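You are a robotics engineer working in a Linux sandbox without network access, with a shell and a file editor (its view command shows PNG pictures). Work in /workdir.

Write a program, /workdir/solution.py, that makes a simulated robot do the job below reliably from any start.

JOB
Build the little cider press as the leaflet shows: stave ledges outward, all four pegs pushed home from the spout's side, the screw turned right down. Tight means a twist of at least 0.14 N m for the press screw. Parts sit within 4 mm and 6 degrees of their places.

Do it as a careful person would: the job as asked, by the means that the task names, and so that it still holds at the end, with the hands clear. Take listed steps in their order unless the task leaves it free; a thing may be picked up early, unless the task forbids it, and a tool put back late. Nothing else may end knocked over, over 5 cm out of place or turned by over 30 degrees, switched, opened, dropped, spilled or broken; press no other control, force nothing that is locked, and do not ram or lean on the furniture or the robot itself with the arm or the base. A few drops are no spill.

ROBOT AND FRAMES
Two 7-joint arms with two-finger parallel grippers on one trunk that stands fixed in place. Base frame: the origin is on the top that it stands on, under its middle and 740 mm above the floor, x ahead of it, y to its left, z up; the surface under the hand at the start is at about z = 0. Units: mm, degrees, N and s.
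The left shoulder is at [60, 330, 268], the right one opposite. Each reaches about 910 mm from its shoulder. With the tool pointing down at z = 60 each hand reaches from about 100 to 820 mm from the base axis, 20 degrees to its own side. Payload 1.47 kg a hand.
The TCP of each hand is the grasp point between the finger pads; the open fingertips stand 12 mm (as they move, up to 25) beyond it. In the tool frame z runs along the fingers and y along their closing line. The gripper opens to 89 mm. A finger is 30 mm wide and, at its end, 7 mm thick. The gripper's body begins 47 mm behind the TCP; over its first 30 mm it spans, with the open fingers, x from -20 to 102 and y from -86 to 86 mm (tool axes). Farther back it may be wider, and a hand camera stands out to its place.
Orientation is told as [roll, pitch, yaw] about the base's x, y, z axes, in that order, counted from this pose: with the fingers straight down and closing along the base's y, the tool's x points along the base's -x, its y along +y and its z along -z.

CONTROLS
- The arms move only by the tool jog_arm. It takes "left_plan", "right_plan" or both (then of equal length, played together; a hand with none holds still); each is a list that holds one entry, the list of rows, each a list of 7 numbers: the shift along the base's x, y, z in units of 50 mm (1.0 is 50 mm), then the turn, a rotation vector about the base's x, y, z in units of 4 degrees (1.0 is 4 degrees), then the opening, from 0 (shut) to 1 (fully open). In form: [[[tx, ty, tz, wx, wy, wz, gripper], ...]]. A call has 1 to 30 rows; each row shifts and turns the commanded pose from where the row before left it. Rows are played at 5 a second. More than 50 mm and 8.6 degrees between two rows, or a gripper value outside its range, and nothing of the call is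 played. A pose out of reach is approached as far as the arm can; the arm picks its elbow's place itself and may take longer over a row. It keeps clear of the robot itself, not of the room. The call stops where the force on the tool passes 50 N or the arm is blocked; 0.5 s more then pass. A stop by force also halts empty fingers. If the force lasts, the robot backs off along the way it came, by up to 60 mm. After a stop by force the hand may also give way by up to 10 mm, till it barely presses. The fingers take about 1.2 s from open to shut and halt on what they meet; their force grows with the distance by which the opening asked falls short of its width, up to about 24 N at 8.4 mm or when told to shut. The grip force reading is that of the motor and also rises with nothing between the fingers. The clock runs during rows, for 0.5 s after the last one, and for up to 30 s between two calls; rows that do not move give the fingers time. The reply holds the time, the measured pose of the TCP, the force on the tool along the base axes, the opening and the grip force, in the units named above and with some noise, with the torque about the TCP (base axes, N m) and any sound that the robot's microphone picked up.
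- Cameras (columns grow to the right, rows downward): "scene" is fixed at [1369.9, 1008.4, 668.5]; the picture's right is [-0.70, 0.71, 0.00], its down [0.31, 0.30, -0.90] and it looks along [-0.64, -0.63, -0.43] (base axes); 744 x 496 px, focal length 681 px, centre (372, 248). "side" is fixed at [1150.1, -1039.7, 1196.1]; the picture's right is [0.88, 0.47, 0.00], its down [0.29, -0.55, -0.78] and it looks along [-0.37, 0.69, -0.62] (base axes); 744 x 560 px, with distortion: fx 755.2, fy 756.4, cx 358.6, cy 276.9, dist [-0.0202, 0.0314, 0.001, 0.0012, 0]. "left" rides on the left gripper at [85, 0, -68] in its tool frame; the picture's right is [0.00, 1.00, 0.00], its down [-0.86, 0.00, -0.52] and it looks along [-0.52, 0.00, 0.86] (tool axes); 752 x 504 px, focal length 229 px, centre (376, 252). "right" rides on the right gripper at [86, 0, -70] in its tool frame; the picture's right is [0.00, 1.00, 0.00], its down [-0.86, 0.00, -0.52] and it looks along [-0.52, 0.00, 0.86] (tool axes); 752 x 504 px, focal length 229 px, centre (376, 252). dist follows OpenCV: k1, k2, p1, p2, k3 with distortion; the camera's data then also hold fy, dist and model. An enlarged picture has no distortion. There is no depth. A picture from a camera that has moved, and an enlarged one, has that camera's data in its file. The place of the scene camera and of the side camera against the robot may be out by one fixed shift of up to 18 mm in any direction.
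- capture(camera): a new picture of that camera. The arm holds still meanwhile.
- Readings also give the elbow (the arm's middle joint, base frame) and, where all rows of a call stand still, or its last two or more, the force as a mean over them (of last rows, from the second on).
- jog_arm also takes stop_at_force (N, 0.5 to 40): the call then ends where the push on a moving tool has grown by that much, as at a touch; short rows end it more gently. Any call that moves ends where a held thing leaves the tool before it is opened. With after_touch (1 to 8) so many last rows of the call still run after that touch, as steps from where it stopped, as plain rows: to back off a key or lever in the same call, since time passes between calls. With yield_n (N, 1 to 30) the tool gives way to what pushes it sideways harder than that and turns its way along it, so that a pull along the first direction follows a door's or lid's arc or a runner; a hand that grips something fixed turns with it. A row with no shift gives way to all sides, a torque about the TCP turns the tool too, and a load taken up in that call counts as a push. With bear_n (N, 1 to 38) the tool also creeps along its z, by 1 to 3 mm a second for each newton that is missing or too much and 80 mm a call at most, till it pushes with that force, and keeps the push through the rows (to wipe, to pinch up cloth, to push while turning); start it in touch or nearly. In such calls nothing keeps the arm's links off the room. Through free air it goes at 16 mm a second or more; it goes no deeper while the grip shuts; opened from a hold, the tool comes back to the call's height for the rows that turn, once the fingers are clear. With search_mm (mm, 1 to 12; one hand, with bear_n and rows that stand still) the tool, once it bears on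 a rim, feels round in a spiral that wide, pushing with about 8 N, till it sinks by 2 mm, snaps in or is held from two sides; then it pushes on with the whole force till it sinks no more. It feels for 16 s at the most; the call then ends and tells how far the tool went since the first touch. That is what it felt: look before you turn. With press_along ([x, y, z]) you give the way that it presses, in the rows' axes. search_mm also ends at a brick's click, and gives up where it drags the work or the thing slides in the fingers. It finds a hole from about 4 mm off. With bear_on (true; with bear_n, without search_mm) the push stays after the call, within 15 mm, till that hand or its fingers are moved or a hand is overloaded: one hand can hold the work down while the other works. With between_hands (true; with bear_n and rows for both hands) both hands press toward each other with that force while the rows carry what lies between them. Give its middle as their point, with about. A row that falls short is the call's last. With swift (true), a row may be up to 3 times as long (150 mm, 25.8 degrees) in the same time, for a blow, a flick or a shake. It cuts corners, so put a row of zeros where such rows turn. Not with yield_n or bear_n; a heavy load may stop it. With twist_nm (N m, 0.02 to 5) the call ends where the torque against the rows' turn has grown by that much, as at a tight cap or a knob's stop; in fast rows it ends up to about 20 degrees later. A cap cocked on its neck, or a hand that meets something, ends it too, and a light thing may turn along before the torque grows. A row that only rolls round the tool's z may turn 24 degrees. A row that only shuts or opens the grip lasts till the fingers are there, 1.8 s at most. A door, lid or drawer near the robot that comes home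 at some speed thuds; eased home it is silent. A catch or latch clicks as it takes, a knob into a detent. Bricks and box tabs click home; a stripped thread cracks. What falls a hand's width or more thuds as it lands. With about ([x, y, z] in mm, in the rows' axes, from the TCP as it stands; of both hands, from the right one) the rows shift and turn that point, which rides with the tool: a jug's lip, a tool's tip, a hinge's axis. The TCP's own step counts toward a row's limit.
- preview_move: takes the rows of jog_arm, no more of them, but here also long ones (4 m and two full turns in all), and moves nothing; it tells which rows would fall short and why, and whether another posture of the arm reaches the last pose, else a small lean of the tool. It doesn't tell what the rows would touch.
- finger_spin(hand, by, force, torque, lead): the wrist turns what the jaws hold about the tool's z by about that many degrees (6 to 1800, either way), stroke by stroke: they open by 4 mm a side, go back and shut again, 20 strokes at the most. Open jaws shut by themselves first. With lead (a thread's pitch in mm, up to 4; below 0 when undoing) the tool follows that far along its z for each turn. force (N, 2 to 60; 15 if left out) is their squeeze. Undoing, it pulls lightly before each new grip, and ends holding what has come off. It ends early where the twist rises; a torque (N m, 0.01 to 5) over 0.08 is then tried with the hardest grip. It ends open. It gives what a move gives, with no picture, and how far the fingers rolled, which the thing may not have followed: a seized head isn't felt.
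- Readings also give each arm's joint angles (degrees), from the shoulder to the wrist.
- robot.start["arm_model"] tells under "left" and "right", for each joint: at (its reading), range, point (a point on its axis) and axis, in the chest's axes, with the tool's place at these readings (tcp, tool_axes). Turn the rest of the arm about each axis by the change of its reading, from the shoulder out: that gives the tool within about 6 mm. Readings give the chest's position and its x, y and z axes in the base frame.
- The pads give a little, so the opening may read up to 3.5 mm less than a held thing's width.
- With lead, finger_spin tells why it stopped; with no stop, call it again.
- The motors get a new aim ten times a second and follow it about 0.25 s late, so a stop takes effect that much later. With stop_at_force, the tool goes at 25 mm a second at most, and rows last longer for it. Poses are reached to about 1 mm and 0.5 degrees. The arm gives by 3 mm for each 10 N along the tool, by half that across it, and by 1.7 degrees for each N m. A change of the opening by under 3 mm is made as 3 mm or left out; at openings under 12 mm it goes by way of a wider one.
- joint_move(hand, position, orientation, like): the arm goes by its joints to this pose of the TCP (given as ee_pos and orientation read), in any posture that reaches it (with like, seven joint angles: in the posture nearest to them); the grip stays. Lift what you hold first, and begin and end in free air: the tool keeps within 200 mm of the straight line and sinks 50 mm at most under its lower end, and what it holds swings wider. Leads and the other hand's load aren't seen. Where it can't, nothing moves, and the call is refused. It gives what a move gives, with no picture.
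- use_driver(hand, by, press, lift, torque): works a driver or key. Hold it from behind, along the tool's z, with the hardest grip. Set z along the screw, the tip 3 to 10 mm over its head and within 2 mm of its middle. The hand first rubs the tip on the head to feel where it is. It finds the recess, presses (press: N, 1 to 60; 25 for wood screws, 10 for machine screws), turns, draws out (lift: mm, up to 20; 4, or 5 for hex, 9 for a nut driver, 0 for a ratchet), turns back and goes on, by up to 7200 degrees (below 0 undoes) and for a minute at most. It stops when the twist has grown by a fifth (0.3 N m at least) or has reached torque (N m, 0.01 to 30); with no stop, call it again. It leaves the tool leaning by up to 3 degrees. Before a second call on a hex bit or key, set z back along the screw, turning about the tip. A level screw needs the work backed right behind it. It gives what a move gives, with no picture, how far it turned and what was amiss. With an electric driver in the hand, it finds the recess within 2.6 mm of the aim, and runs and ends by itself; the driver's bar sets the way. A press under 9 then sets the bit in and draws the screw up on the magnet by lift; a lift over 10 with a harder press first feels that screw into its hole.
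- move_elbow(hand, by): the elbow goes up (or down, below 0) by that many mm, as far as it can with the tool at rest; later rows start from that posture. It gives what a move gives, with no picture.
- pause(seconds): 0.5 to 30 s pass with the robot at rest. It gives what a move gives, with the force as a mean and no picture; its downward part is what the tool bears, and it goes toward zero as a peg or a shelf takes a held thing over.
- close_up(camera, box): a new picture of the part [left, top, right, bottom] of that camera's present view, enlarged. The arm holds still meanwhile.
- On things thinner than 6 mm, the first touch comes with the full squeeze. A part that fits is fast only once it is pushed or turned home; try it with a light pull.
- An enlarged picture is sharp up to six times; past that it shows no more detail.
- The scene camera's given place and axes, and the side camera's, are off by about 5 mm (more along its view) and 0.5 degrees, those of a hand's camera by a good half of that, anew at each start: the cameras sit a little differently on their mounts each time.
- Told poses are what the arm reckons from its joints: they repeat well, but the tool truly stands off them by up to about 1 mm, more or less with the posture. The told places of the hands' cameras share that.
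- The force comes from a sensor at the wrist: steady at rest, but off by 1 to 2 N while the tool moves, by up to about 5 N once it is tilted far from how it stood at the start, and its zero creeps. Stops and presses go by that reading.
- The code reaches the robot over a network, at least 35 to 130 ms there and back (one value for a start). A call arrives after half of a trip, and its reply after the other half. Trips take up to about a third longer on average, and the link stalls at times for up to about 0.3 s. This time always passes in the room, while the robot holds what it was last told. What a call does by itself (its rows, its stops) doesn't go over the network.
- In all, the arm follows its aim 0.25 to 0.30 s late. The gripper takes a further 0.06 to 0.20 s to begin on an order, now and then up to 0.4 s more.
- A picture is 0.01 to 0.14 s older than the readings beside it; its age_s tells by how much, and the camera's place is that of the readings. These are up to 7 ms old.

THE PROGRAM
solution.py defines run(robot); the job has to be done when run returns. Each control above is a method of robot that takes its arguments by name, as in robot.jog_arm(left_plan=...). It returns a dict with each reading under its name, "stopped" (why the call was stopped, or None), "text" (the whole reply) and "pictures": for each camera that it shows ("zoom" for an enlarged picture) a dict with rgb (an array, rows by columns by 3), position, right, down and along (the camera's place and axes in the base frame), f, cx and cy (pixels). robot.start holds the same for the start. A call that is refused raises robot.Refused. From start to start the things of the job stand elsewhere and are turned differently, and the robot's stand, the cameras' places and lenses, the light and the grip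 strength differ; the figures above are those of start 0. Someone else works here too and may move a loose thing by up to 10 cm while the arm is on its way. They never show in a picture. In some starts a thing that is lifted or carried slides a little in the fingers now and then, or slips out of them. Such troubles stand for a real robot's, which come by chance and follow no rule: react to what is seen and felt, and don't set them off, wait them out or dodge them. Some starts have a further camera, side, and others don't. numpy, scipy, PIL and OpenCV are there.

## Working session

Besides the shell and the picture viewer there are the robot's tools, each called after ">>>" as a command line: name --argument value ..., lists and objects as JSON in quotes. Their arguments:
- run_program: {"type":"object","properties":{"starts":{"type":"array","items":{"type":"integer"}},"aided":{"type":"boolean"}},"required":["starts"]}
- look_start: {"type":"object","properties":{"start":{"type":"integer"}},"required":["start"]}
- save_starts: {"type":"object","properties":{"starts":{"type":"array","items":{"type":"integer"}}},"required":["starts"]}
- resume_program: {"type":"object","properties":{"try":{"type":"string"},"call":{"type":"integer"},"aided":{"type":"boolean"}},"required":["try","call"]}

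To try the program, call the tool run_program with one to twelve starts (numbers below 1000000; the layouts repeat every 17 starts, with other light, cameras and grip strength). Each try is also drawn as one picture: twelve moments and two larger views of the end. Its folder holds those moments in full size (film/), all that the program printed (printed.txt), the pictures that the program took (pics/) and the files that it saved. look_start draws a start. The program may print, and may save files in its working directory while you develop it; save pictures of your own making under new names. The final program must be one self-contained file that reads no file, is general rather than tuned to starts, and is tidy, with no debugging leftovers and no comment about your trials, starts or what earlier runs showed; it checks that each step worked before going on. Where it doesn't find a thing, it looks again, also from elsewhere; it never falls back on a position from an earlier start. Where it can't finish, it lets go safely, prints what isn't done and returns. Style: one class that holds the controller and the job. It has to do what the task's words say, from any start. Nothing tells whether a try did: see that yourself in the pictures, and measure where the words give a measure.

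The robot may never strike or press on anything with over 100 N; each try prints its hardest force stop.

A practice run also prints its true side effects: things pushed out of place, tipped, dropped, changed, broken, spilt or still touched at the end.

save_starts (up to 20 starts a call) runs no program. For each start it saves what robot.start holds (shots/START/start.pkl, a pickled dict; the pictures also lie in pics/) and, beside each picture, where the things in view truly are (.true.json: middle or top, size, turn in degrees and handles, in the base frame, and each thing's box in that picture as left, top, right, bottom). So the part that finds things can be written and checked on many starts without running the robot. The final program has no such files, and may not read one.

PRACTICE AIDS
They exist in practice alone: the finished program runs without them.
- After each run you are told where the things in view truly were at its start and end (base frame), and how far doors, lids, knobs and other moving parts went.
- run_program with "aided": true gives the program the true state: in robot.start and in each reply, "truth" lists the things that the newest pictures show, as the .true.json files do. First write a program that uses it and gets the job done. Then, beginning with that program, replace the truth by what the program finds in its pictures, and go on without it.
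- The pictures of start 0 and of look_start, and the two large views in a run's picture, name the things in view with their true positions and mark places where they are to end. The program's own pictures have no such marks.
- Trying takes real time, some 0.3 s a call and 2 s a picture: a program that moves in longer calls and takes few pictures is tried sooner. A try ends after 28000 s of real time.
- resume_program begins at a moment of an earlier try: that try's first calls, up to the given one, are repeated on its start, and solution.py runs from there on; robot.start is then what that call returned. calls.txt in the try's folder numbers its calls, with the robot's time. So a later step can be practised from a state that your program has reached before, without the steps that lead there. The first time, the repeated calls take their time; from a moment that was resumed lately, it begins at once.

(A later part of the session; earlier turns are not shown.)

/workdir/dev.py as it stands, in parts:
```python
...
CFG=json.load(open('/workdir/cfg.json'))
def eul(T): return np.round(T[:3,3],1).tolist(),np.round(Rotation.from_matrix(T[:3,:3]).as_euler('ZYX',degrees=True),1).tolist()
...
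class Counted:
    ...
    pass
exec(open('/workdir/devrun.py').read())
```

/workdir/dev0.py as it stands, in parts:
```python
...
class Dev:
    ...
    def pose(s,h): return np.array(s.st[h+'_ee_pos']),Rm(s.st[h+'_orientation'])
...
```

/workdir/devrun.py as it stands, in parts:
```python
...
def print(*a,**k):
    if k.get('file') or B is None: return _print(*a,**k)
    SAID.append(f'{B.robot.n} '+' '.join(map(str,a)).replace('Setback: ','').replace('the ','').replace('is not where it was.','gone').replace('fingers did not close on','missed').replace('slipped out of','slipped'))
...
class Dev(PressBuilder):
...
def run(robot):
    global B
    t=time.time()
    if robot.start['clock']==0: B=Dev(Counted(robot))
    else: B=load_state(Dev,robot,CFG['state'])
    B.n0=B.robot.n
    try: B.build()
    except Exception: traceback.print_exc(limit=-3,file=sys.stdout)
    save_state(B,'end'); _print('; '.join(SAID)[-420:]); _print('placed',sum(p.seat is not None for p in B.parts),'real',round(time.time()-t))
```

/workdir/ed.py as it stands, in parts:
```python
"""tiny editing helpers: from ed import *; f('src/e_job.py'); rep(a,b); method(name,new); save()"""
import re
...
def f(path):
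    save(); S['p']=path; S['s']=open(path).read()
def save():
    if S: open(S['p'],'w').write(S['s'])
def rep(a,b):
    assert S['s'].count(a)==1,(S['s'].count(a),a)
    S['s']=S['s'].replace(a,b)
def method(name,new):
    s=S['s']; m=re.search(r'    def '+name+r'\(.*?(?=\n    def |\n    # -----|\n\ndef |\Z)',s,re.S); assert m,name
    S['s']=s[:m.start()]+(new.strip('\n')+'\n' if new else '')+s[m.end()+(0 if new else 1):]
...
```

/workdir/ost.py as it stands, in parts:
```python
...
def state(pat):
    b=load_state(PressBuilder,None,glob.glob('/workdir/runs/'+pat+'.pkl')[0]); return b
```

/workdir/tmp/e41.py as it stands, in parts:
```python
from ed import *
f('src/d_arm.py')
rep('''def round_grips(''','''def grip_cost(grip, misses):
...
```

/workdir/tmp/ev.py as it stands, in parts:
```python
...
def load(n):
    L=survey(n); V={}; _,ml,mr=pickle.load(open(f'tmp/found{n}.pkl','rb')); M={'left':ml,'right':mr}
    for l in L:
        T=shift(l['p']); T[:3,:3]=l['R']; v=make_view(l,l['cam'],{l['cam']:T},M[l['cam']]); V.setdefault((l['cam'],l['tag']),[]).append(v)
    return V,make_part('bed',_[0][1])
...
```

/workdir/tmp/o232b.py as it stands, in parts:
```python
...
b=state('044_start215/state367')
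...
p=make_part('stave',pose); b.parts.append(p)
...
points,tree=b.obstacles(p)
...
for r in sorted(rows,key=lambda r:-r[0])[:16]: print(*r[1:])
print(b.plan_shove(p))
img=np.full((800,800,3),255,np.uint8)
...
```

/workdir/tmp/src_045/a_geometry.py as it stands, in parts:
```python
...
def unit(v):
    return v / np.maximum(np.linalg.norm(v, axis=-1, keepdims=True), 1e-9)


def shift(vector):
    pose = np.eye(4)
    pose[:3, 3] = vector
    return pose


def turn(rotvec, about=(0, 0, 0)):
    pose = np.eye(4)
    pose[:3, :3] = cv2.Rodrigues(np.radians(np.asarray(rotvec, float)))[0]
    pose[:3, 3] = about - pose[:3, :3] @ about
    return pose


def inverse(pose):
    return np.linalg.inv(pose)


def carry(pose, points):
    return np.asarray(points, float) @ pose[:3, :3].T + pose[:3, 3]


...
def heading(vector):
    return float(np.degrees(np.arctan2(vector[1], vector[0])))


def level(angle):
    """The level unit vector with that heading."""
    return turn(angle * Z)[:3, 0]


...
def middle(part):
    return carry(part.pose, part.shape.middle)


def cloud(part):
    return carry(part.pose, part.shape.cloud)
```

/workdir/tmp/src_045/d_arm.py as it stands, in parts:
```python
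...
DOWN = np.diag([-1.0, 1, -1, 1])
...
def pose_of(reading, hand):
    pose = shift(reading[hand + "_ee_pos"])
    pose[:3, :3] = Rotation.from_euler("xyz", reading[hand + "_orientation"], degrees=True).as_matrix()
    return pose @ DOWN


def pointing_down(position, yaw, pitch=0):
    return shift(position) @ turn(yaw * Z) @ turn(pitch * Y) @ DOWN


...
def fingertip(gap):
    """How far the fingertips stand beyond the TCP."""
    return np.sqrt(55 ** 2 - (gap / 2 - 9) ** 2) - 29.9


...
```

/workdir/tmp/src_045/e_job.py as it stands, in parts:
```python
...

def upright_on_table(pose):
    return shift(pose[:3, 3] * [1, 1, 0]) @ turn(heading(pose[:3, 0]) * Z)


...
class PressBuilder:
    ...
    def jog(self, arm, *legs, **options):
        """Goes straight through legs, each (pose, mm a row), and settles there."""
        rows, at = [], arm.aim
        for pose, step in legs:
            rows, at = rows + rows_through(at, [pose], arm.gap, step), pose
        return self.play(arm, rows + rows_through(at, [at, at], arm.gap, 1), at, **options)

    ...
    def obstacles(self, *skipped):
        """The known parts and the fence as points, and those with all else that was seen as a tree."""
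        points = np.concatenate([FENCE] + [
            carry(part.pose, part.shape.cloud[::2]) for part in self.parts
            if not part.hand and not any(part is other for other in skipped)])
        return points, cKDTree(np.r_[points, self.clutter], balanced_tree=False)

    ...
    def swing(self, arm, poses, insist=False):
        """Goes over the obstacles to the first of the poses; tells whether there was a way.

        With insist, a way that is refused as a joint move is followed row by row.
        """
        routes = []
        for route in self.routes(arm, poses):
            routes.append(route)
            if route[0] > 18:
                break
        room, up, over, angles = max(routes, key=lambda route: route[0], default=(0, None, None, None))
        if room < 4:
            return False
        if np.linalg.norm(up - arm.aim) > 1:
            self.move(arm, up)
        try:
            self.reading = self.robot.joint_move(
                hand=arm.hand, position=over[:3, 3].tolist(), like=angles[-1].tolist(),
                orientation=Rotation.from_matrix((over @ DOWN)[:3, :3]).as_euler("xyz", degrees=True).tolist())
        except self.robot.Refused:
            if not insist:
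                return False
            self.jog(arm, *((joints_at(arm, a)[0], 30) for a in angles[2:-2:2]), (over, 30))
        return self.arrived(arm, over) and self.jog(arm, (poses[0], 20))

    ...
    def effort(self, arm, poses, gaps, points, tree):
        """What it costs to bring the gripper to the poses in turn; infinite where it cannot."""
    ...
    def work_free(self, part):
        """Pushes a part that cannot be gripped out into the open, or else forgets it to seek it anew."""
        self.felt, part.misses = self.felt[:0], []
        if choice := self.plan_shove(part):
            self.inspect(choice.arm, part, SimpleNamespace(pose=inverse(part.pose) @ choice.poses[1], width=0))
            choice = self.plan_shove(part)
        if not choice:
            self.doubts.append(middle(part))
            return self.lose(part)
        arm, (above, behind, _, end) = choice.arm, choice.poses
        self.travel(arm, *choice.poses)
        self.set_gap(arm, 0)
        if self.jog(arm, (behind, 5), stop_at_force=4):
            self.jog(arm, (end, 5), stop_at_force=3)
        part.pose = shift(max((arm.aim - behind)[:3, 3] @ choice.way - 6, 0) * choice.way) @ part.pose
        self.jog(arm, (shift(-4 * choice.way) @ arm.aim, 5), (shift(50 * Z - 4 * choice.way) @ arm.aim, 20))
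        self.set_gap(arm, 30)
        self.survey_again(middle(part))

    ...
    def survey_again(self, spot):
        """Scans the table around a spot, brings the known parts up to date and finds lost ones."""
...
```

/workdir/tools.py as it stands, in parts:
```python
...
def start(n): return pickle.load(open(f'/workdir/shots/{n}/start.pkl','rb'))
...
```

View /workdir/tmp/m1.png

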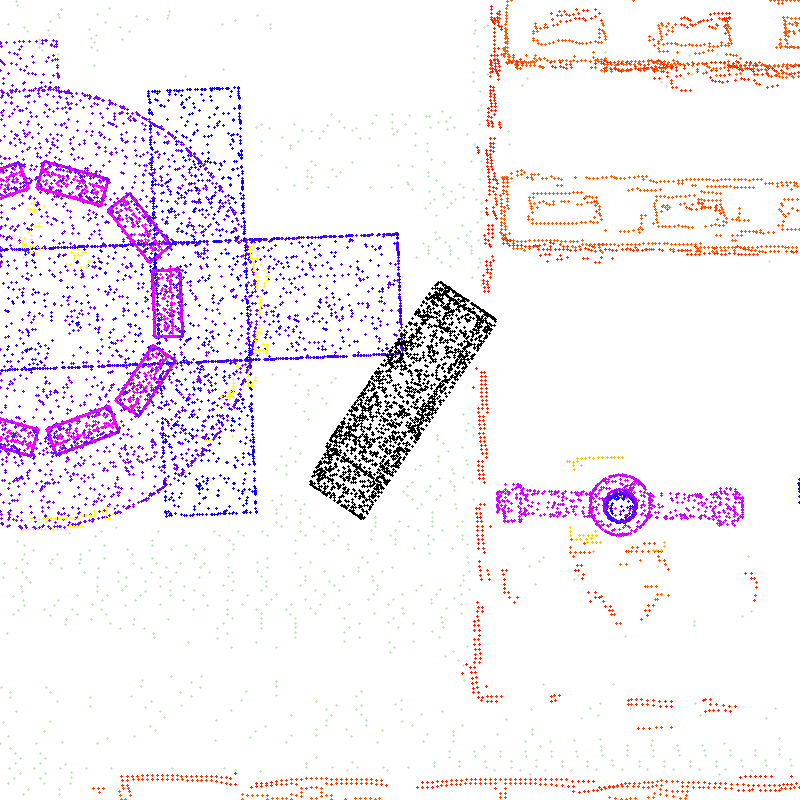

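```bash
cd /workdir && grep -n "def heading" -A4 src/a_geometry.py && grep -n "def level" -A4 src/a_geometry.py && grep -n "def make_arm" -A22 src/d_arm.py && cat > tmp/e1.py <<'E'
from ed import *
f('src/d_arm.py')
rep('''def pointing_down(position, yaw, pitch=0):''','''def orientation_of(pose):
    """Roll, pitch and yaw of the tool in that pose, as the robot counts them."""
    yaw = heading(-pose[:3, 0])
    rest = turn(-yaw * Z) @ pose @ DOWN
    return [heading([rest[1, 1], -rest[1, 2]]), heading([rest[0, 0], -rest[2, 0]]), yaw]


def pointing_down(position, yaw, pitch=0):''')
save()
f('src/e_job.py')
rep('''            self.reading = self.robot.joint_move(
                hand=arm.hand, position=over[:3, 3].tolist(), like=angles[-1].tolist(),
                orientation=Rotation.from_matrix((over @ DOWN)[:3, :3]).as_euler("xyz", degrees=True).tolist())
''','''            self.reading = self.robot.joint_move(hand=arm.hand, position=over[:3, 3].tolist(),
                                                 orientation=orientation_of(over), like=angles[-1].tolist())
''')
method('plan_shove','''    def slides(self, part):
        """Yields (cost, shift) for the ways in which a low part can slide to a place on the bare table."""
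        (points, tree), body, bare = self.obstacles(part), cloud(part), cKDTree(self.table[:, :2])
        low, high, outline = body[:, 2].min() + 4, body[:, 2].max() + 2, cKDTree(body[:, :2])
        walls = np.r_[self.clutter, points[points[:, 2] < high]]
        walls = walls[(walls[:, 2] > low) & (outline.query(walls[:, :2])[0] > 4), :2]
        along = heading(part.pose[:3, 2 if abs(part.pose[2, 2]) < 0.9 else 0])
        for side in range(0, 360, 45) if high - low < 75 else ():
            way, met = level(along + side), np.zeros(len(walls), bool)
            for far in range(5, 201, 5):
                met |= np.isfinite(outline.query(walls - far * way[:2], distance_upper_bound=1.5)[0])
                if met.sum() > 8:
                    break
                front = body[np.argmax(body @ way), :2] + (far + 20) * way[:2]
                if far >= 40 and far % 20 == 0 and bare.query(front)[0] < 20:
                    crowding = min(len(tree.query_ball_point(middle(part) + far * way, 50)), 150)
                    yield far / 20 + crowding / 10 + 2 * (side % 180 > 0), far * way

    def plan_shove(self, part):
        """A stroke of the shut fingers that slides the part free, from behind it or bearing on its top."""
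        (points, tree), body, best = self.obstacles(part), cloud(part), SimpleNamespace(cost=np.inf)
        tops = [body[np.linalg.norm((body - carry(part.pose, spot))[:, :2], axis=1) < 10]
                for spot in np.linspace(*np.percentile(part.shape.cloud, [20, 80], axis=0), 3)]
        for cost, stroke in sorted(self.slides(part), key=lambda slide: slide[0]):
            way = unit(stroke)
            rear = body[body @ way < min(body @ way) + 8]
            touches = [(np.r_[rear.mean(0)[:2], rear[:, 2].min() + 4] - 25 * way, spin, False) for spin in (0, 180)]
            touches += [(np.r_[top.mean(0)[:2], top[:, 2].max() - 3], spin, True)
                        for top in tops if len(top) for spin in range(0, 360, 45)]
            for arm, (spot, spin, on_top) in itertools.product(self.arms.values(), touches if cost < best.cost else ()):
                tool = pointing_down(spot + fingertip(0) * Z, heading(way) + spin)
                poses = [shift(offset) @ tool for offset in (50 * Z, 0 * Z, stroke / 2, stroke + 6 * way)]
                total = cost + 3 * on_top + self.effort(arm, poses, [0] * 4, points, tree)
                if total < best.cost:
                    best = SimpleNamespace(cost=total, arm=arm, poses=poses, way=way, on_top=on_top)
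        return best if np.isfinite(best.cost) else None
''')
rep('''        if self.jog(arm, (behind, 5), stop_at_force=4):
            self.jog(arm, (end, 5), stop_at_force=3)
''','''        landed = self.jog(arm, (start, 3), stop_at_force=3)
        if choice.on_top:
            self.jog(arm, (end @ inverse(start) @ arm.aim, 3), bear_n=3, stop_at_force=8)
        elif landed:
            self.jog(arm, (end, 5), stop_at_force=3)
''')
rep('arm, (above, behind, _, end) = choice.arm, choice.poses','arm, (_, start, _, end) = choice.arm, choice.poses')
rep('(arm.aim - behind)[:3, 3]','(arm.aim - start)[:3, 3]')
rep('"""Pushes a part that cannot be gripped out into the open,','"""Slides a part that cannot be gripped out into the open,')
save()
E
./p tmp/e1.py && ./p build.py && cat >> tmp/o232b.py <<'E'
t=time.time(); print([(round(c,1),s.round()) for c,s in sorted(b.slides(p),key=lambda s:s[0])][:8],time.time()-t)
c=b.plan_shove(p); print(c and (c.cost,c.arm.hand,c.on_top,[eul(q) for q in c.poses]),time.time()-t)
for k in range(2000):
    T=np.eye(4); T[:3,:3]=Rotation.random().as_matrix()
    if k%2: T=pointing_down([0,0,0],k,90*(-1)**(k//2))@turn(k*7.*Z)
    o=orientation_of(T); assert np.allclose(pose_of({'l_ee_pos':[0,0,0],'l_orientation':o},'l'),T,atol=1e-6)
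print(o,type(o[0]))
E
timeout 400 ./p tmp/o232b.py | tail -4; ls runs | grep 043
```

```text
58:def heading(vector):
59-    return float(np.degrees(np.arctan2(vector[1], vector[0])))
60-
61-
62-def level(angle):
62:def level(angle):
63-    """The level unit vector with that heading."""
64-    return turn(angle * Z)[:3, 0]
65-
66-
38:def make_arm(start, hand):
39-    """An arm's joints and state.
40-
41-    aim and gap are what it was last told, mount is how its camera truly sits, body holds the rest
42-    of the robot, and shunned lists poses that it failed to get to.
43-    """
44-    model, tool = start["arm_model"][hand], pose_of(start, hand)
45-    chest, home = shift(start["chest position"]), shift(model["tcp"])
46-    chest[:3, :3], home[:3, :3] = np.transpose(start["chest axes"]), np.transpose(model["tool_axes"])
47-    limits = np.transpose(model["range"]) + [[9], [-9]]
48-    limits[0, 3] = 36
49-    view = make_view(start["pictures"][hand], hand)
50-    return SimpleNamespace(hand=hand, zero=np.array(model["at"]), limits=limits, home=chest @ home,
51-                           points=carry(chest, model["point"]), axes=unit(model["axis"] @ chest[:3, :3].T),
52-                           aim=tool, gap=FULL_GAP, parked=False, mount=np.eye(4), body=None, shunned=[],
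53-                           camera=inverse(tool) @ view.told, lens=view.lens, size=np.array(view.image.shape[1::-1]))
54-
55-
56-def joints_at(arm, angles):
57-    """The tool's pose, and a point on each joint's axis and that axis, at these angles."""
58-    pose, points, axes = np.eye(4), [], []
59-    for point, axis, change in zip(arm.points, arm.axes, angles - arm.zero):
60-        points.append(pose[:3, :3] @ point + pose[:3, 3])
       [  0.  ,   0.  ,   0.  ,   1.  ]])], way=array([-0.83,  0.56,  0.  ]), on_top=True)
[(6.0, array([-99.,  67.,   0.])), (13.0, array([-83.,  56.,   0.])), (14.1, array([-33.,  22.,   0.])), (17.7, array([-50.,  34.,   0.])), (17.7, array([-66.,  45.,   0.]))] 0.19936561584472656
(np.float64(9.0), 'right', True, [([475.8, 9.4, 93.2], [100.8, 0.0, 180.0]), ([475.8, 9.4, 43.2], [100.8, 0.0, 180.0]), ([426.2, 43.1, 43.2], [100.8, 0.0, 180.0]), ([371.6, 80.1, 43.2], [100.8, 0.0, 180.0])]) 1.5171008110046387
[-90.0, -43.00000000000054, -71.00000000000004] <class 'float'>
043_start205
```

>>> save_starts --starts '[232]'

```text
shots/232: start.pkl, pics/000_scene.true.json, pics/000_right.true.json, pics/000_left.true.json, pics/000_side.true.json
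```

```bash
cd /workdir && cat > tmp/e2.py <<'E'
from ed import *
f('src/e_job.py')
rep('''        tops = [body[np.linalg.norm((body - carry(part.pose, spot))[:, :2], axis=1) < 10]
                for spot in np.linspace(*np.percentile(part.shape.cloud, [20, 80], axis=0), 3)]
''','''        spots = middle(part) + np.outer([0, -0.65, 0.65], part.shape.radius * level(lengthways(part)))
        tops = [body[np.linalg.norm((body - spot)[:, :2], axis=1) < 10] for spot in spots]
''')
rep('''        along = heading(part.pose[:3, 2 if abs(part.pose[2, 2]) < 0.9 else 0])
''','')
rep('level(along + side)','level(lengthways(part) + side)')
rep('''def upright_on_table(pose):''','''def lengthways(part):
    """The heading of a part's z if it lies on its side, and else of its x."""
    return heading(part.pose[:3, 2 if abs(part.pose[2, 2]) < 0.9 else 0])


def upright_on_table(pose):''')
save()
E
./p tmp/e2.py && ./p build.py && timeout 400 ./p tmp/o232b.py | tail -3
mv devx.py tmp/devx_forced.py
cat > devx.py <<'E'
def fresh(robot):
    st=pickle.load(open(f"/workdir/shots/{CFG['fresh'][0]}/start.pkl",'rb'))
    c=Counted(robot,CFG['fresh'][1]); c.start=st; b=Dev(c); b.reading=robot.start
    for a in b.arms.values(): a.aim=b.tool(a); a.gap=b.reading[a.hand+'_finger_gap']
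    return b
_sv=Dev.survey
def survey(s):
    _sv(s)
    s.parts=[p for p in s.parts if p.name!='stave' or np.linalg.norm((middle(p)-s.parts[0].pose[:3,3])[:2])>70]
    s.survey_again(s.parts[0].pose[:3,3])
Dev.survey=survey
E
python3 - <<'E'
s=open('/workdir/devrun.py').read()
if 'fresh' not in s:
    s=s.replace("    else: B=load_state","    elif CFG.get('fresh'): B=fresh(robot)\n    else: B=load_state")
    open('/workdir/devrun.py','w').write(s)
E
echo '{"calls":700,"setbacks":8,"parts":10,"fresh":[232,154]}' > cfg.json; ./p build.py dev.py
```

```text
[(6.0, array([-99.,  67.,   0.])), (13.0, array([-83.,  56.,   0.])), (14.1, array([-33.,  22.,   0.])), (17.7, array([-50.,  34.,   0.])), (17.7, array([-66.,  45.,   0.]))] 0.12951231002807617
(np.float64(9.0), 'right', True, [([427.3, 54.7, 93.8], [100.8, 0.0, 180.0]), ([427.3, 54.7, 43.8], [100.8, 0.0, 180.0]), ([377.7, 88.4, 43.8], [100.8, 0.0, 180.0]), ([323.0, 125.5, 43.8], [100.8, 0.0, 180.0])]) 1.253920078277588
[-90.0, -43.00000000000054, -71.00000000000004] <class 'float'>
```

>>> resume_program --try "045_start232" --call 154

```text
start 232: the program ran to its end; ended at 1144 s after 520 calls; force stops 0; side effects: none; picture: runs/047_start232/film.png
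truly, at the start (base frame, mm): press bed middle [502.0, 182.0, 36.0], turned 92.0 degrees; basket stave middle [597.0, -231.0, 58.0], turned -2.0 degrees; basket stave middle [598.0, -181.0, 58.0], turned -2.0 degrees; basket stave middle [600.0, -131.0, 58.0], turned -2.0 degrees; basket stave middle [601.0, -81.0, 58.0], turned -2.0 degrees; basket stave middle [603.0, -31.0, 58.0], turned -2.0 degrees; basket stave middle [525.0, -229.0, 58.0], turned -2.0 degrees; basket stave middle [526.0, -179.0, 58.0], turned -2.0 degrees; basket stave middle [528.0, -129.0, 58.0], turned -2.0 degrees; basket stave middle [529.0, -79.0, 58.0], turned -2.0 degrees; basket stave middle [531.0, -29.0, 58.0], turned -2.0 degrees; iron hoop middle [418.0, -181.0, 18.0], turned 88.0 degrees; pressing plate middle [453.0, 406.0, 62.0], turned -72.0 degrees; oak upright middle [304.0, 418.0, 101.0], turned -31.0 degrees; oak upright middle [237.0, 591.0, 18.0], turned -151.0 degrees; dark peg middle [583.0, 395.0, 22.0], turned 90.0 degrees
truly, at the end (base frame, mm): press bed middle [502.0, 182.0, 36.0], turned 92.0 degrees; basket stave middle [441.0, 196.0, 102.0], turned 165.0 degrees; basket stave middle [453.0, 38.0, 10.0], turned 59.0 degrees; basket stave middle [442.0, 164.0, 102.0], turned -160.0 degrees; basket stave middle [523.0, 141.0, 102.0], turned -51.0 degrees; basket stave middle [540.0, 200.0, 102.0], turned 20.0 degrees; basket stave middle [462.0, 139.0, 102.0], turned -124.0 degrees; basket stave middle [493.0, 130.0, 102.0], turned -88.0 degrees; basket stave middle [541.0, 167.0, 102.0], turned -16.0 degrees; basket stave middle [489.0, 233.0, 102.0], turned 92.0 degrees; basket stave middle [520.0, 224.0, 102.0], turned 56.0 degrees; iron hoop middle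 [418.0, -181.0, 18.0], turned 88.0 degrees; pressing plate middle [453.0, 406.0, 62.0], turned -72.0 degrees; oak upright middle [304.0, 418.0, 101.0], turned -31.0 degrees; oak upright middle [237.0, 591.0, 18.0], turned -151.0 degrees; dark peg middle [583.0, 395.0, 22.0], turned 90.0 degrees
414 stave slipped left hand.; 580 stave cannot be gripped where it was.; 603 stave cannot be gripped where it was.; 626 stave cannot be gripped where it was.; 649 stave cannot be gripped where it was.; 672 stave cannot be gripped where it was.; 674 Not done: staves, hoop, pressing plate, uprights, lower pegs, crossbeam, upper pegs, screw.
placed 9 real 949
```

```bash
cd /workdir; ./lg 047_start232 556 606 230 | grep -v "^#  stave" | head -60; grep -c leant runs/047_start232/log.txt
```

```text
556 joint l 886.6 [329.5,520.5,380.3] [0.1,0.3,-160.1] F [-0.3,0.5,0.6] T [-0.1,-0.05,0.0] g 20.1 
557 l 887.8 [329.8,520.5,379.8] [0.0,0.2,-160.1] F [-0.45,0.25,0.35] T [-0.05,-0.07,-0.01] g 20.1 
558 joint r 890.9 [482.8,3.3,118.1] [-0.1,0.0,-79.8] F [0.2,0.3,0.3] T [-0.02,0.04,0.01] g 20.1 
559 r 893.3 [482.8,3.2,118.1] [-0.1,0.0,-79.8] F [0.2,0.21,0.38] T [-0.01,0.04,0.01] g 8.1 
561 r 895.1 [427.8,54.3,93.0] [-0.1,0.0,-79.8] F [0.28,0.27,0.3] T [0.0,0.08,0.03] g 8.1 
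# fit inspect stave [ 1.37 -0.19 0.73 -0.1 -1.27 4.09] s0.63/0.62
563 joint r 900.2 [427.4,54.7,94.3] [-0.1,0.0,-79.3] F [0.4,0.2,0.3] T [0.0,0.08,0.01] g 8.1 
564 r 901.4 [427.2,54.7,94.1] [-0.1,0.0,-79.3] F [0.34,0.26,0.3] T [-0.02,0.08,0.01] g 8.1 
565 r 903.0 [427.2,54.7,94.1] [-0.1,0.0,-79.3] F [0.34,0.24,0.28] T [-0.02,0.07,0.01] g 0.0 
566 r 907.4 [427.2,54.7,44.8] [-0.1,0.0,-79.3] F [0.33,0.19,0.42] T [-0.01,0.07,0.02] g 0.0 
567 r 912.8 [374.4,93.2,24.1] [-0.2,0.0,-79.2] F [-0.4,0.4,1.6] T [-0.01,0.07,0.02] g 0.0 ["row 24: F
568 r 914.6 [378.6,90.4,74.5] [-0.1,0.0,-79.3] F [0.17,0.11,0.33] T [0.0,0.07,0.0] g 0.0 
569 r 916.4 [378.6,90.4,74.4] [-0.1,0.0,-79.3] F [0.29,0.2,0.22] T [0.0,0.06,0.01] g 30.0 
570 joint r 919.5 [289.3,16.9,342.8] [0.1,12.0,180.0] F [0.2,0.4,0.5] T [-0.03,0.07,0.01] g 30.0 
571 r 920.7 [289.3,16.9,342.8] [0.1,11.9,-179.9] F [0.1,0.35,0.48] T [-0.03,0.07,0.0] g 30.0 
573 r 922.0 [319.6,17.1,342.8] [0.1,11.9,-180.0] F [0.31,0.18,0.44] T [0.01,0.01,0.01] g 30.0 
575 r 923.3 [288.8,46.6,342.8] [0.2,11.9,-179.9] F [-0.37,0.54,0.37] T [0.0,0.03,0.01] g 30.0 
577 r 924.5 [258.9,16.7,342.6] [0.1,12.0,-180.0] F [-0.42,-0.28,0.32] T [-0.01,0.03,0.0] g 30.0 
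579 r 925.8 [288.9,-13.4,342.9] [0.1,11.9,-180.0] F [0.34,-0.04,0.45] T [-0.02,0.02,0.0] g 30.0 
# stave [0.12 0.58 0.25]
# stave [0.87 0.61 1.59]
# stave [0.84 0.67 1.62]
# stave [0.69 0.71 1.29]
# stave [0.19 0.59 0.08]
# stave [ 0.03 0.51 -0. ]
# stave [0.35 0.59 0.6 ]
# stave [0.69 0.7 1.29]
# stave [0. 0.42 0.01]
# 580 survey_again [405. 70. 12.] new [('stave',([494.9,11.2,10.3],[56.3,-66.3,-89.5]),(0.59))] missing {} 18
# EXC the stave cannot be gripped where it was
#state 580 ['stave']
# 580 aside stave
# inspect stave ([494.9,11.2,10.3],[56.3,-66.3,-89.5]) right grip ([28.6,-12.8,80.4],[66.4,-45.0,-90.3]) 0
581 joint r 946.6 [483.7,5.5,116.4] [0.0,0.1,-78.2] F [0.4,0.1,0.3] T [0.02,0.08,0.02] g 30.0 
582 r 948.2 [483.8,5.5,117.3] [0.0,0.1,-78.2] F [0.29,0.17,0.35] T [0.01,0.07,0.01] g 8.1 
584 r 950.1 [427.6,55.0,92.0] [-0.1,0.1,-78.2] F [0.15,0.24,0.2] T [0.01,0.04,0.02] g 8.1 
# fit inspect stave [ 0.89 -1.48 0.97 -0.15 -0.17 2.59] s0.64/0.62
586 joint r 956.1 [426.8,55.1,94.4] [0.0,0.1,-78.2] F [0.3,0.2,0.2] T [0.0,0.06,0.02] g 8.1 
587 r 957.3 [426.7,55.1,94.2] [0.0,0.1,-78.2] F [0.25,0.17,0.23] T [0.01,0.04,0.01] g 8.1 
588 r 958.7 [426.7,55.1,94.2] [0.0,0.1,-78.2] F [0.25,0.16,0.24] T [-0.01,0.04,0.02] g 0.0 
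589 r 963.1 [426.9,54.9,44.4] [0.0,0.1,-78.2] F [0.28,0.21,0.41] T [0.0,0.05,0.02] g 0.0 
590 r 967.3 [381.5,45.3,28.0] [-0.1,0.1,-78.2] F [0.36,0.21,0.46] T [0.03,0.07,0.03] g 0.0 
591 r 969.1 [385.7,46.1,78.6] [0.0,0.1,-78.2] F [0.1,0.01,0.4] T [0.02,0.05,0.02] g 0.0 
592 r 970.9 [385.7,46.1,78.5] [0.0,0.1,-78.2] F [0.24,0.03,0.23] T [0.04,0.06,0.02] g 30.0 
593 joint r 974.0 [295.0,-20.7,343.4] [-0.1,12.0,-179.8] F [0.1,0.1,0.7] T [0.02,0.05,0.01] g 30.0 
594 r 975.2 [295.3,-20.7,342.9] [0.0,11.9,-180.0] F [0.02,0.15,0.35] T [0.01,0.02,0.01] g 30.0 
596 r 976.4 [325.1,-21.1,342.3] [0.0,11.9,-180.0] F [0.37,0.23,0.49] T [0.02,0.01,0.02] g 30.0 
598 r 977.7 [295.1,9.0,342.5] [0.0,12.0,-179.9] F [-0.34,0.39,0.49] T [0.03,0.03,0.01] g 30.0 
600 r 979.0 [264.7,-21.0,342.5] [0.0,12.0,-180.0] F [-0.47,-0.23,0.33] T [0.01,0.03,0.0] g 30.0 
602 r 980.3 [295.0,-50.9,342.9] [0.0,11.9,-180.0] F [0.31,-0.16,0.48] T [0.0,0.01,0.01] g 30.0 
# stave [0.13 0.63 0.29]
# stave [0.87 0.59 1.49]
# stave [0.84 0.69 1.61]
# stave [0.78 0.69 1.56]
# stave [ 0.04 0.44 -0.02]
# stave [ 0.05 0.46 -0.04]
# stave [0.03 0.49 0.03]
# stave [0.29 0.7 0.65]
# stave [0.01 0.4 0.02]
# 603 survey_again [414. 29. 12.] new [('stave',([494.5,12.0,11.3],[57.1,-66.9,-89.6]),(0.59))] missing {} 15
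0
```

```bash
cd /workdir && grep -E "^(567|590|613) " runs/047_start232/log.txt | cut -c120-600; grep "#state" runs/047_start232/log.txt | tail -8; grep -n "def work_free" -A24 src/e_job.py
```

```text
w 24 (right hand): the force on the tool changed by as much as was asked; the commanded pose now lies on the row's line, as far along as the tool got"]


#state 530 ['stave']
#state 555 ['stave']
#state 580 ['stave']
#state 603 ['stave']
#state 626 ['stave']
#state 649 ['stave']
#state 672 ['stave']
#state 674 end
579:    def work_free(self, part):
580-        """Slides a part that cannot be gripped out into the open, or else forgets it to seek it anew."""
581-        self.felt, part.misses = self.felt[:0], []
582-        if choice := self.plan_shove(part):
583-            self.inspect(choice.arm, part, SimpleNamespace(pose=inverse(part.pose) @ choice.poses[1], width=0))
584-            choice = self.plan_shove(part)
585-        if not choice:
586-            self.doubts.append(middle(part))
587-            return self.lose(part)
588-        arm, (_, start, _, end) = choice.arm, choice.poses
589-        self.travel(arm, *choice.poses)
590-        self.set_gap(arm, 0)
591-        landed = self.jog(arm, (start, 3), stop_at_force=3)
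592-        if choice.on_top:
593-            self.jog(arm, (end @ inverse(start) @ arm.aim, 3), bear_n=3, stop_at_force=8)
594-        elif landed:
595-            self.jog(arm, (end, 5), stop_at_force=3)
596-        part.pose = shift(max((arm.aim - start)[:3, 3] @ choice.way - 6, 0) * choice.way) @ part.pose
597-        self.jog(arm, (shift(-4 * choice.way) @ arm.aim, 5), (shift(50 * Z - 4 * choice.way) @ arm.aim, 20))
598-        self.set_gap(arm, 30)
599-        self.survey_again(middle(part))
600-
601-    def take(self, part, planner):
602-        """Looks at the part, plans again where that shows it otherwise, and lifts it."""
603-        for _ in range(3):
```

```bash
cd /workdir && cat > tmp/e3.py <<'E'
from ed import *
f('src/e_job.py')
rep('''        landed = self.jog(arm, (start, 3), stop_at_force=3)
        if choice.on_top:
            self.jog(arm, (end @ inverse(start) @ arm.aim, 3), bear_n=3, stop_at_force=8)
        elif landed:
''','''        if choice.on_top:
            self.jog(arm, (shift(15 * Z) @ start, 5), (shift(-15 * Z) @ start, 1.5), stop_at_force=3)
            self.jog(arm, *[(arm.aim, 1)] * 8, (end @ inverse(start) @ arm.aim, 3), bear_n=3, stop_at_force=8)
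        elif self.jog(arm, (start, 5), stop_at_force=4):
''')
rep('total = cost + 3 * on_top + self.effort(arm, poses, [0] * 4, points, tree)','''total = (cost + on_top * (3 + (spot - middle(part)) @ way / 20)
                         + self.effort(arm, poses, [0] * 4, points, tree))''')
save()
E
./p tmp/e3.py; echo '{"calls":200,"setbacks":8,"parts":10,"state":"/workdir/runs/047_start232/state555.pkl"}' > cfg.json; ./p build.py dev.py; sed -n '555p' runs/047_start232/calls.txt; sed -n '401p' runs/047_start232/calls.txt;  wc -l runs/047_start232/calls.txt
```

```text
555 880.2 s close_up
401 608.9 s joint_move
674 runs/047_start232/calls.txt
```

>>> resume_program --try "047_start232" --call 555

```text
start 232: the program ran to its end; ended at 1176 s after 118 calls; force stops 0; side effects: none; picture: runs/048_start232/film.png
truly, at the start (base frame, mm): press bed middle [502.0, 182.0, 36.0], turned 92.0 degrees; basket stave middle [597.0, -231.0, 58.0], turned -2.0 degrees; basket stave middle [598.0, -181.0, 58.0], turned -2.0 degrees; basket stave middle [600.0, -131.0, 58.0], turned -2.0 degrees; basket stave middle [601.0, -81.0, 58.0], turned -2.0 degrees; basket stave middle [603.0, -31.0, 58.0], turned -2.0 degrees; basket stave middle [525.0, -229.0, 58.0], turned -2.0 degrees; basket stave middle [526.0, -179.0, 58.0], turned -2.0 degrees; basket stave middle [528.0, -129.0, 58.0], turned -2.0 degrees; basket stave middle [529.0, -79.0, 58.0], turned -2.0 degrees; basket stave middle [531.0, -29.0, 58.0], turned -2.0 degrees; iron hoop middle [418.0, -181.0, 18.0], turned 88.0 degrees; pressing plate middle [453.0, 406.0, 62.0], turned -72.0 degrees; oak upright middle [304.0, 418.0, 101.0], turned -31.0 degrees; oak upright middle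 [237.0, 591.0, 18.0], turned -151.0 degrees; dark peg middle [583.0, 395.0, 22.0], turned 90.0 degrees
truly, at the end (base frame, mm): press bed middle [502.0, 182.0, 36.0], turned 92.0 degrees; basket stave middle [441.0, 196.0, 102.0], turned 165.0 degrees; basket stave middle [671.0, 279.0, 48.0], turned 90.0 degrees; basket stave middle [442.0, 164.0, 102.0], turned -160.0 degrees; basket stave middle [523.0, 141.0, 102.0], turned -51.0 degrees; basket stave middle [609.0, 327.0, 6.0], turned 77.0 degrees; basket stave middle [462.0, 139.0, 102.0], turned -124.0 degrees; basket stave middle [493.0, 130.0, 102.0], turned -88.0 degrees; basket stave middle [540.0, 200.0, 102.0], turned 20.0 degrees; basket stave middle [489.0, 234.0, 102.0], turned 92.0 degrees; basket stave middle [519.0, 225.0, 102.0], turned 57.0 degrees; iron hoop middle [418.0, -181.0, 18.0], turned 88.0 degrees; pressing plate middle [453.0, 406.0, 62.0], turned -72.0 degrees; oak upright middle [304.0, 418.0, 101.0], turned -31.0 degrees; oak upright middle [237.0, 591.0, 18.0], turned -151.0 degrees; dark peg middle [583.0, 395.0, 22.0], turned 90.0 degrees
580 stave cannot be gripped where it was.; 585 stave gone; 624 stave cannot be gripped where it was.; 650 stave cannot be gripped where it was.; 673 Not done: staves, hoop, pressing plate, uprights, lower pegs, crossbeam, upper pegs, screw.
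placed 9 real 224
```

```bash
cd /workdir && ./lg 048_start232 556 675 200 | grep -v "^# stave" | grep -E "^#|^(56[5-9]|6[0-9][0-9]) r .*\[.row" | head -60; grep -E "^(56[4-9]) " runs/048_start232/log.txt | cut -c1-200
```

```text
# fit inspect stave [ 1.03 -0.39 0.83 -0.16 -1.27 5.45] s0.62/0.61
566 r 904.5 [426.6,55.1,43.2] [-0.1,-0.1,-79.2] F [-0.1,-0.2,1.2] T [-0.01,0.06,0.01] g 0.0 ["row 20: F
567 r 911.3 [373.5,92.2,24.3] [-0.1,0.0,-79.1] F [-0.3,0.3,1.5] T [0.01,0.09,0.01] g 0.0 ["row 30: F
# 580 survey_again [405. 70. 12.] new [('stave',([494.1,10.1,13.4],[62.7,-72.2,-96.2]),(0.61))] missing {} 21
# EXC the stave cannot be gripped where it was
#state 580 ['stave']
# 580 aside stave
# inspect stave ([494.1,10.1,13.4],[62.7,-72.2,-96.2]) right grip ([28.7,-9.4,79.3],[70.5,-45.0,-87.3]) 0
# fit inspect stave [-0.35 -1.18 0.75 -0.32 0.02 1.73] s0.61/0.56
# EXC the stave is not where it was
#state 585 ['stave']
# 596 survey_again [453. 36. 12.] new [('stave',([493.9,10.6,11.2],[61.3,-72.4,-94.5]),(0.61))] missing {} 20
#state 596 ['stave']
# 596 aside stave
# inspect stave ([493.9,10.6,11.2],[61.3,-72.4,-94.5]) left grip ([28.6,-9.9,47.7],[71.0,-45.0,-88.1]) 0
# fit inspect stave [ 2.18 0.07 0.41 -0.04 -0.02 0.66] s0.61/0.61
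610 r 1016.1 [426.3,55.3,43.1] [-0.1,-0.1,-78.2] F [0.0,0.0,1.0] T [0.0,0.03,0.03] g 0.0 ["row 18: F
# 624 survey_again [414. 29. 12.] new [('stave',([494.2,11.1,11.2],[56.8,-66.0,-89.7]),(0.6))] missing {} 19
# EXC the stave cannot be gripped where it was
#state 624 ['stave']
# 624 aside stave
# inspect stave ([494.2,11.1,11.2],[56.8,-66.0,-89.7]) right grip ([28.6,-12.9,80.3],[66.1,-45.0,-90.2]) 0
# fit inspect stave [-0.03 -0.93 0.47 -0.18 -0.17 3.29] s0.63/0.60
# 650 survey_again [414. 29. 12.] new [('stave',([470.7,15.7,4.1],[37.6,-85.6,-61.4]),(0.64))] missing {} 19
# EXC the stave cannot be gripped where it was
#state 650 ['stave']
# 650 aside stave
# inspect stave ([470.7,15.7,4.1],[37.6,-85.6,-61.4]) left grip ([22.1,0.0,67.9],[180.0,-75.0,180.0]) 27
# fit inspect stave [ 2.01 0.28 -0.1 0.02 -2.64 -4.01] s0.67/0.65
# put stave left cost 20.3 ([670.0,280.0,0.0],[90.0,0.0,0.0])
# fit held stave [-1.37 0.03 0.53 -0.01 0.03 -0.08] s0.59 1s
# enter True [ 0.68 -0.5 -3.68 -0.1 0.04 -0.01]
# fit sits stave [ 0.43 -0.28 2.36 0.41 -0.24 0.2 ] s0.59
# sits True short [ 1.1 -0.77 0.18 0.3 -0.2 0.19]
#state 671 ['stave']
#state 673 end
564 jog_a r 898.6 [427.2, 55.0, 94.4] [-0.1, 0.0, -79.2] F [0.27, 0.15, 0.18] T [0.01, 0.05, 0.02] g 8.1 
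565 jog_a r 900.0 [427.2, 55.0, 94.3] [-0.1, 0.0, -79.2] F [0.29, 0.15, 0.19] T [0.02, 0.08, 0.02] g 0.0 
566 jog_a r 904.5 [426.6, 55.1, 43.2] [-0.1, -0.1, -79.2] F [-0.1, -0.2, 1.2] T [-0.01, 0.06, 0.01] g 0.0 ["stopped in row 20 (right hand): the force on the tool changed by as much as was asked; the c
567 jog_a r 911.3 [373.5, 92.2, 24.3] [-0.1, 0.0, -79.1] F [-0.3, 0.3, 1.5] T [0.01, 0.09, 0.01] g 0.0 ["stopped in row 30 (right hand): the force on the tool changed by as much as was asked; the comm
568 jog_a r 913.1 [377.5, 89.6, 74.8] [-0.1, 0.0, -79.2] F [0.11, 0.1, 0.34] T [0.01, 0.04, 0.01] g 0.0 
569 jog_a r 914.9 [377.5, 89.6, 74.7] [-0.1, 0.0, -79.2] F [0.25, 0.26, 0.2] T [0.0, 0.05, 0.01] g 30.0 
```

View /workdir/runs/048_start232/film.png

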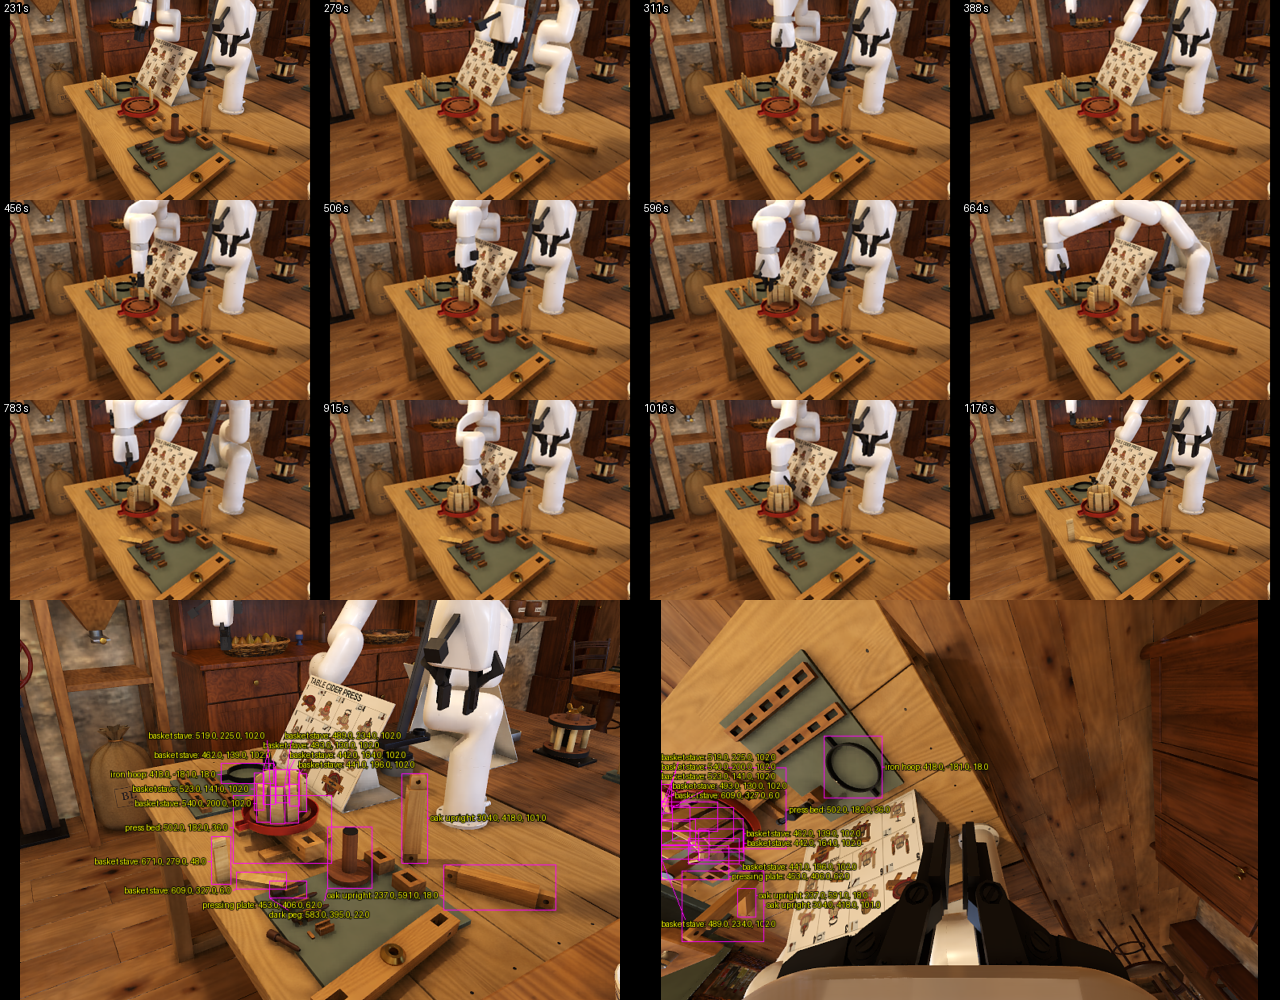

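```bash
cd /workdir && grep -E "^(609|61[0-3]|63[3-9]) " runs/048_start232/log.txt | cut -c1-190
```

```text
609 jog_a r 1012.0 [426.6, 55.3, 91.5] [-0.1, 0.0, -78.2] F [0.09, -0.05, 0.38] T [0.04, 0.02, 0.02] g 0.0 
610 jog_a r 1016.1 [426.3, 55.3, 43.1] [-0.1, -0.1, -78.2] F [0.0, 0.0, 1.0] T [0.0, 0.03, 0.03] g 0.0 ["stopped in row 18 (right hand): the force on the tool changed by as much as was asked
611 jog_a r 1021.9 [381.2, 45.5, 29.6] [-0.1, 0.0, -78.1] F [0.21, 0.12, 0.32] T [0.03, 0.05, 0.01] g 0.0 
612 jog_a r 1023.7 [385.8, 45.8, 79.1] [-0.1, 0.0, -78.2] F [-0.19, 0.02, 0.43] T [0.01, 0.0, 0.02] g 0.0 
613 jog_a r 1025.5 [385.8, 45.8, 79.1] [-0.1, 0.0, -78.2] F [-0.1, 0.14, 0.17] T [0.0, 0.0, 0.02] g 30.0 
633 jog_a l 1077.6 [452.3, 36.1, 94.3] [-0.1, 0.1, -77.9] F [0.06, 0.4, 0.62] T [-0.09, 0.03, -0.02] g 8.1 
634 jog_a l 1079.2 [452.2, 36.2, 94.1] [-0.1, 0.1, -77.9] F [0.02, 0.48, 0.94] T [-0.08, 0.02, -0.02] g 0.0 
635 jog_a l 1084.9 [452.4, 36.3, 34.9] [-0.1, 0.1, -77.9] F [-0.3, 0.4, 1.5] T [-0.08, -0.02, -0.02] g 0.0 ["stopped in row 26 (left hand): the force on the tool changed by as much as was as
636 jog_a l 1090.7 [407.3, 26.9, 34.7] [-0.1, 0.1, -77.9] F [0.21, 0.58, 2.71] T [-0.01, 0.03, -0.02] g 0.0 
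637 jog_a l 1092.4 [411.7, 27.5, 83.3] [-0.1, 0.1, -77.9] F [-0.55, 0.07, 0.65] T [-0.02, -0.05, -0.02] g 0.0 
638 jog_a l 1094.2 [411.8, 27.5, 84.4] [-0.1, 0.1, -77.9] F [-0.24, 0.18, 0.45] T [-0.04, 0.0, -0.02] g 30.0 
639 jog_a l 1096.1 [411.1, 27.9, 149.0] [-0.1, 0.0, -77.9] F [-0.62, 0.7, 1.05] T [-0.07, -0.05, -0.02] g 30.0 
```

```bash
cd /workdir && cat > tmp/e4.py <<'E'
from ed import *
f('src/e_job.py')
method('plan_shove','''    def plan_shove(self, part):
        """A stroke of the shut fingers that slides the part free, from behind it or bearing on its top.

        Among strokes that are nearly as good as each other, chance decides, so that tries differ.
        """
        (points, tree), body, best = self.obstacles(part), cloud(part), SimpleNamespace(cost=np.inf)
        spots = middle(part) + np.outer([0, -0.3, 0.3, -0.6, 0.6], part.shape.radius * level(lengthways(part)))
        tops = [body[np.linalg.norm((body - spot)[:, :2], axis=1) < 10] for spot in spots]
        tops = [np.r_[top.mean(0)[:2], top[:, 2].max() - 3] for top in tops if len(top)]
        for cost, stroke in sorted(self.slides(part), key=lambda slide: slide[0]):
            way = unit(stroke)
            rear = body[body @ way < min(body @ way) + 8]
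            touches = [(np.r_[rear.mean(0)[:2], rear[:, 2].min() + 4] - 25 * way, spin, 0) for spin in (0, 180)]
            touches += [(top, spin, 3 + max((top - middle(part)) @ way / 3, 0))
                        for top in tops for spin in range(0, 360, 45)]
            for arm, (spot, spin, risk) in itertools.product(self.arms.values(), touches):
                tool = pointing_down(spot + fingertip(0) * Z, heading(way) + spin)
                poses = [shift(offset) @ tool for offset in (50 * Z, 0 * Z, stroke / 2, stroke + 6 * way)]
                total = cost + risk + self.rng.uniform(0, 2)
                if total < best.cost and (total := total + self.effort(arm, poses, [0] * 4, points, tree)) < best.cost:
                    best = SimpleNamespace(cost=total, arm=arm, poses=poses, way=way, on_top=risk > 0)
        return best if np.isfinite(best.cost) else None
''')
save()
E
./p tmp/e4.py; ./p build.py; timeout 400 ./p tmp/o232b.py | tail -2; cat > tmp/o205.py <<'E'
from ost import *
import glob
for f in sorted(glob.glob('runs/043_start205/state*.pkl'),key=lambda f:int(f.split('state')[1][:-4]))[:3]:
    b=state(f[5:-4])
    for p in b.parts:
        if p.name=='stave' and not p.seat and not p.hand and abs(p.pose[2,2])<.5:
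            t=time.time(); c=b.plan_shove(p); print(f,eul(p.pose),c and (round(c.cost,1),c.arm.hand,c.on_top,[eul(q)[0] for q in c.poses[1::2]]),round(time.time()-t,1))
E
timeout 300 ./p tmp/o205.py; grep -E "^[0-9]+ " runs/043_start205/log.txt | sed -n 3,12p | cut -c1-110
```

```text
(np.float64(15.234475280735246), 'right', np.True_, [([441.1, 45.3, 93.6], [100.8, 0.0, 180.0]), ([441.1, 45.3, 43.6], [100.8, 0.0, 180.0]), ([391.5, 79.0, 43.6], [100.8, 0.0, 180.0]), ([336.9, 116.1, 43.6], [100.8, 0.0, 180.0])]) 1.932389736175537
[-90.0, -43.00000000000054, -71.00000000000004] <class 'float'>
runs/043_start205/state487.pkl ([579.0, -85.2, 16.6], [-164.6, 89.5, -78.1]) (np.float64(19.2), 'right', False, [[587.1, -202.8, 43.5], [582.9, -137.0, 43.5]]) 0.5
runs/043_start205/state509.pkl ([579.9, -85.2, 17.5], [-1.0, 83.6, 85.5]) (np.float64(19.5), 'right', False, [[587.5, -202.8, 43.5], [582.2, -116.9, 43.5]]) 0.5
491 jog_a l 929.0 [582.5, -129.5, 87.7] [-0.5, -0.2, -86.6] F [0.55, 0.25, -0.13] T [-0.02, 0.11, 0.02] g 35.2
493 jog_a l 931.3 [582.3, -130.8, 81.5] [-0.5, 1.1, -86.3] F [0.49, 0.21, -0.33] T [-0.03, 0.08, 0.03] g 35.2 
494 jog_a l 934.0 [583.5, -130.2, 46.1] [-0.3, 0.9, -86.2] F [0.6, 0.3, 0.3] T [-0.05, 0.11, 0.03] g 35.2 ["st
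495 jog_a l 935.2 [583.5, -130.2, 46.1] [-0.3, 0.9, -86.3] F [0.52, 0.12, 0.37] T [-0.02, 0.1, 0.02] g 35.2 
496 jog_a l 937.0 [583.3, -131.0, 96.1] [-0.3, 1.0, -86.2] F [0.32, 0.07, -0.26] T [-0.01, 0.09, 0.02] g 35.2 
497 joint l 940.7 [329.6, 519.9, 380.0] [-0.1, 0.1, -159.9] F [0.9, 0.4, -0.1] T [-0.04, 0.13, 0.02] g 35.2 
498 jog_a l 942.0 [330.1, 519.9, 380.0] [-0.2, 0.1, -159.9] F [0.68, 0.17, -0.22] T [0.0, 0.13, 0.01] g 35.2 
499 joint r 944.6 [447.1, -158.2, 343.1] [-0.1, 11.8, -180.0] F [0.3, 0.4, -0.6] T [-0.03, 0.02, -0.02] g 20.0
500 jog_a r 946.5 [446.9, -157.3, 343.2] [-0.1, 11.8, 180.0] F [0.32, 0.38, -0.55] T [-0.03, 0.03, -0.01] g 20
502 jog_a r 947.8 [477.5, -157.9, 342.6] [-0.1, 11.7, 180.0] F [0.65, 0.26, -0.46] T [-0.01, 0.02, 0.0] g 20.0
```

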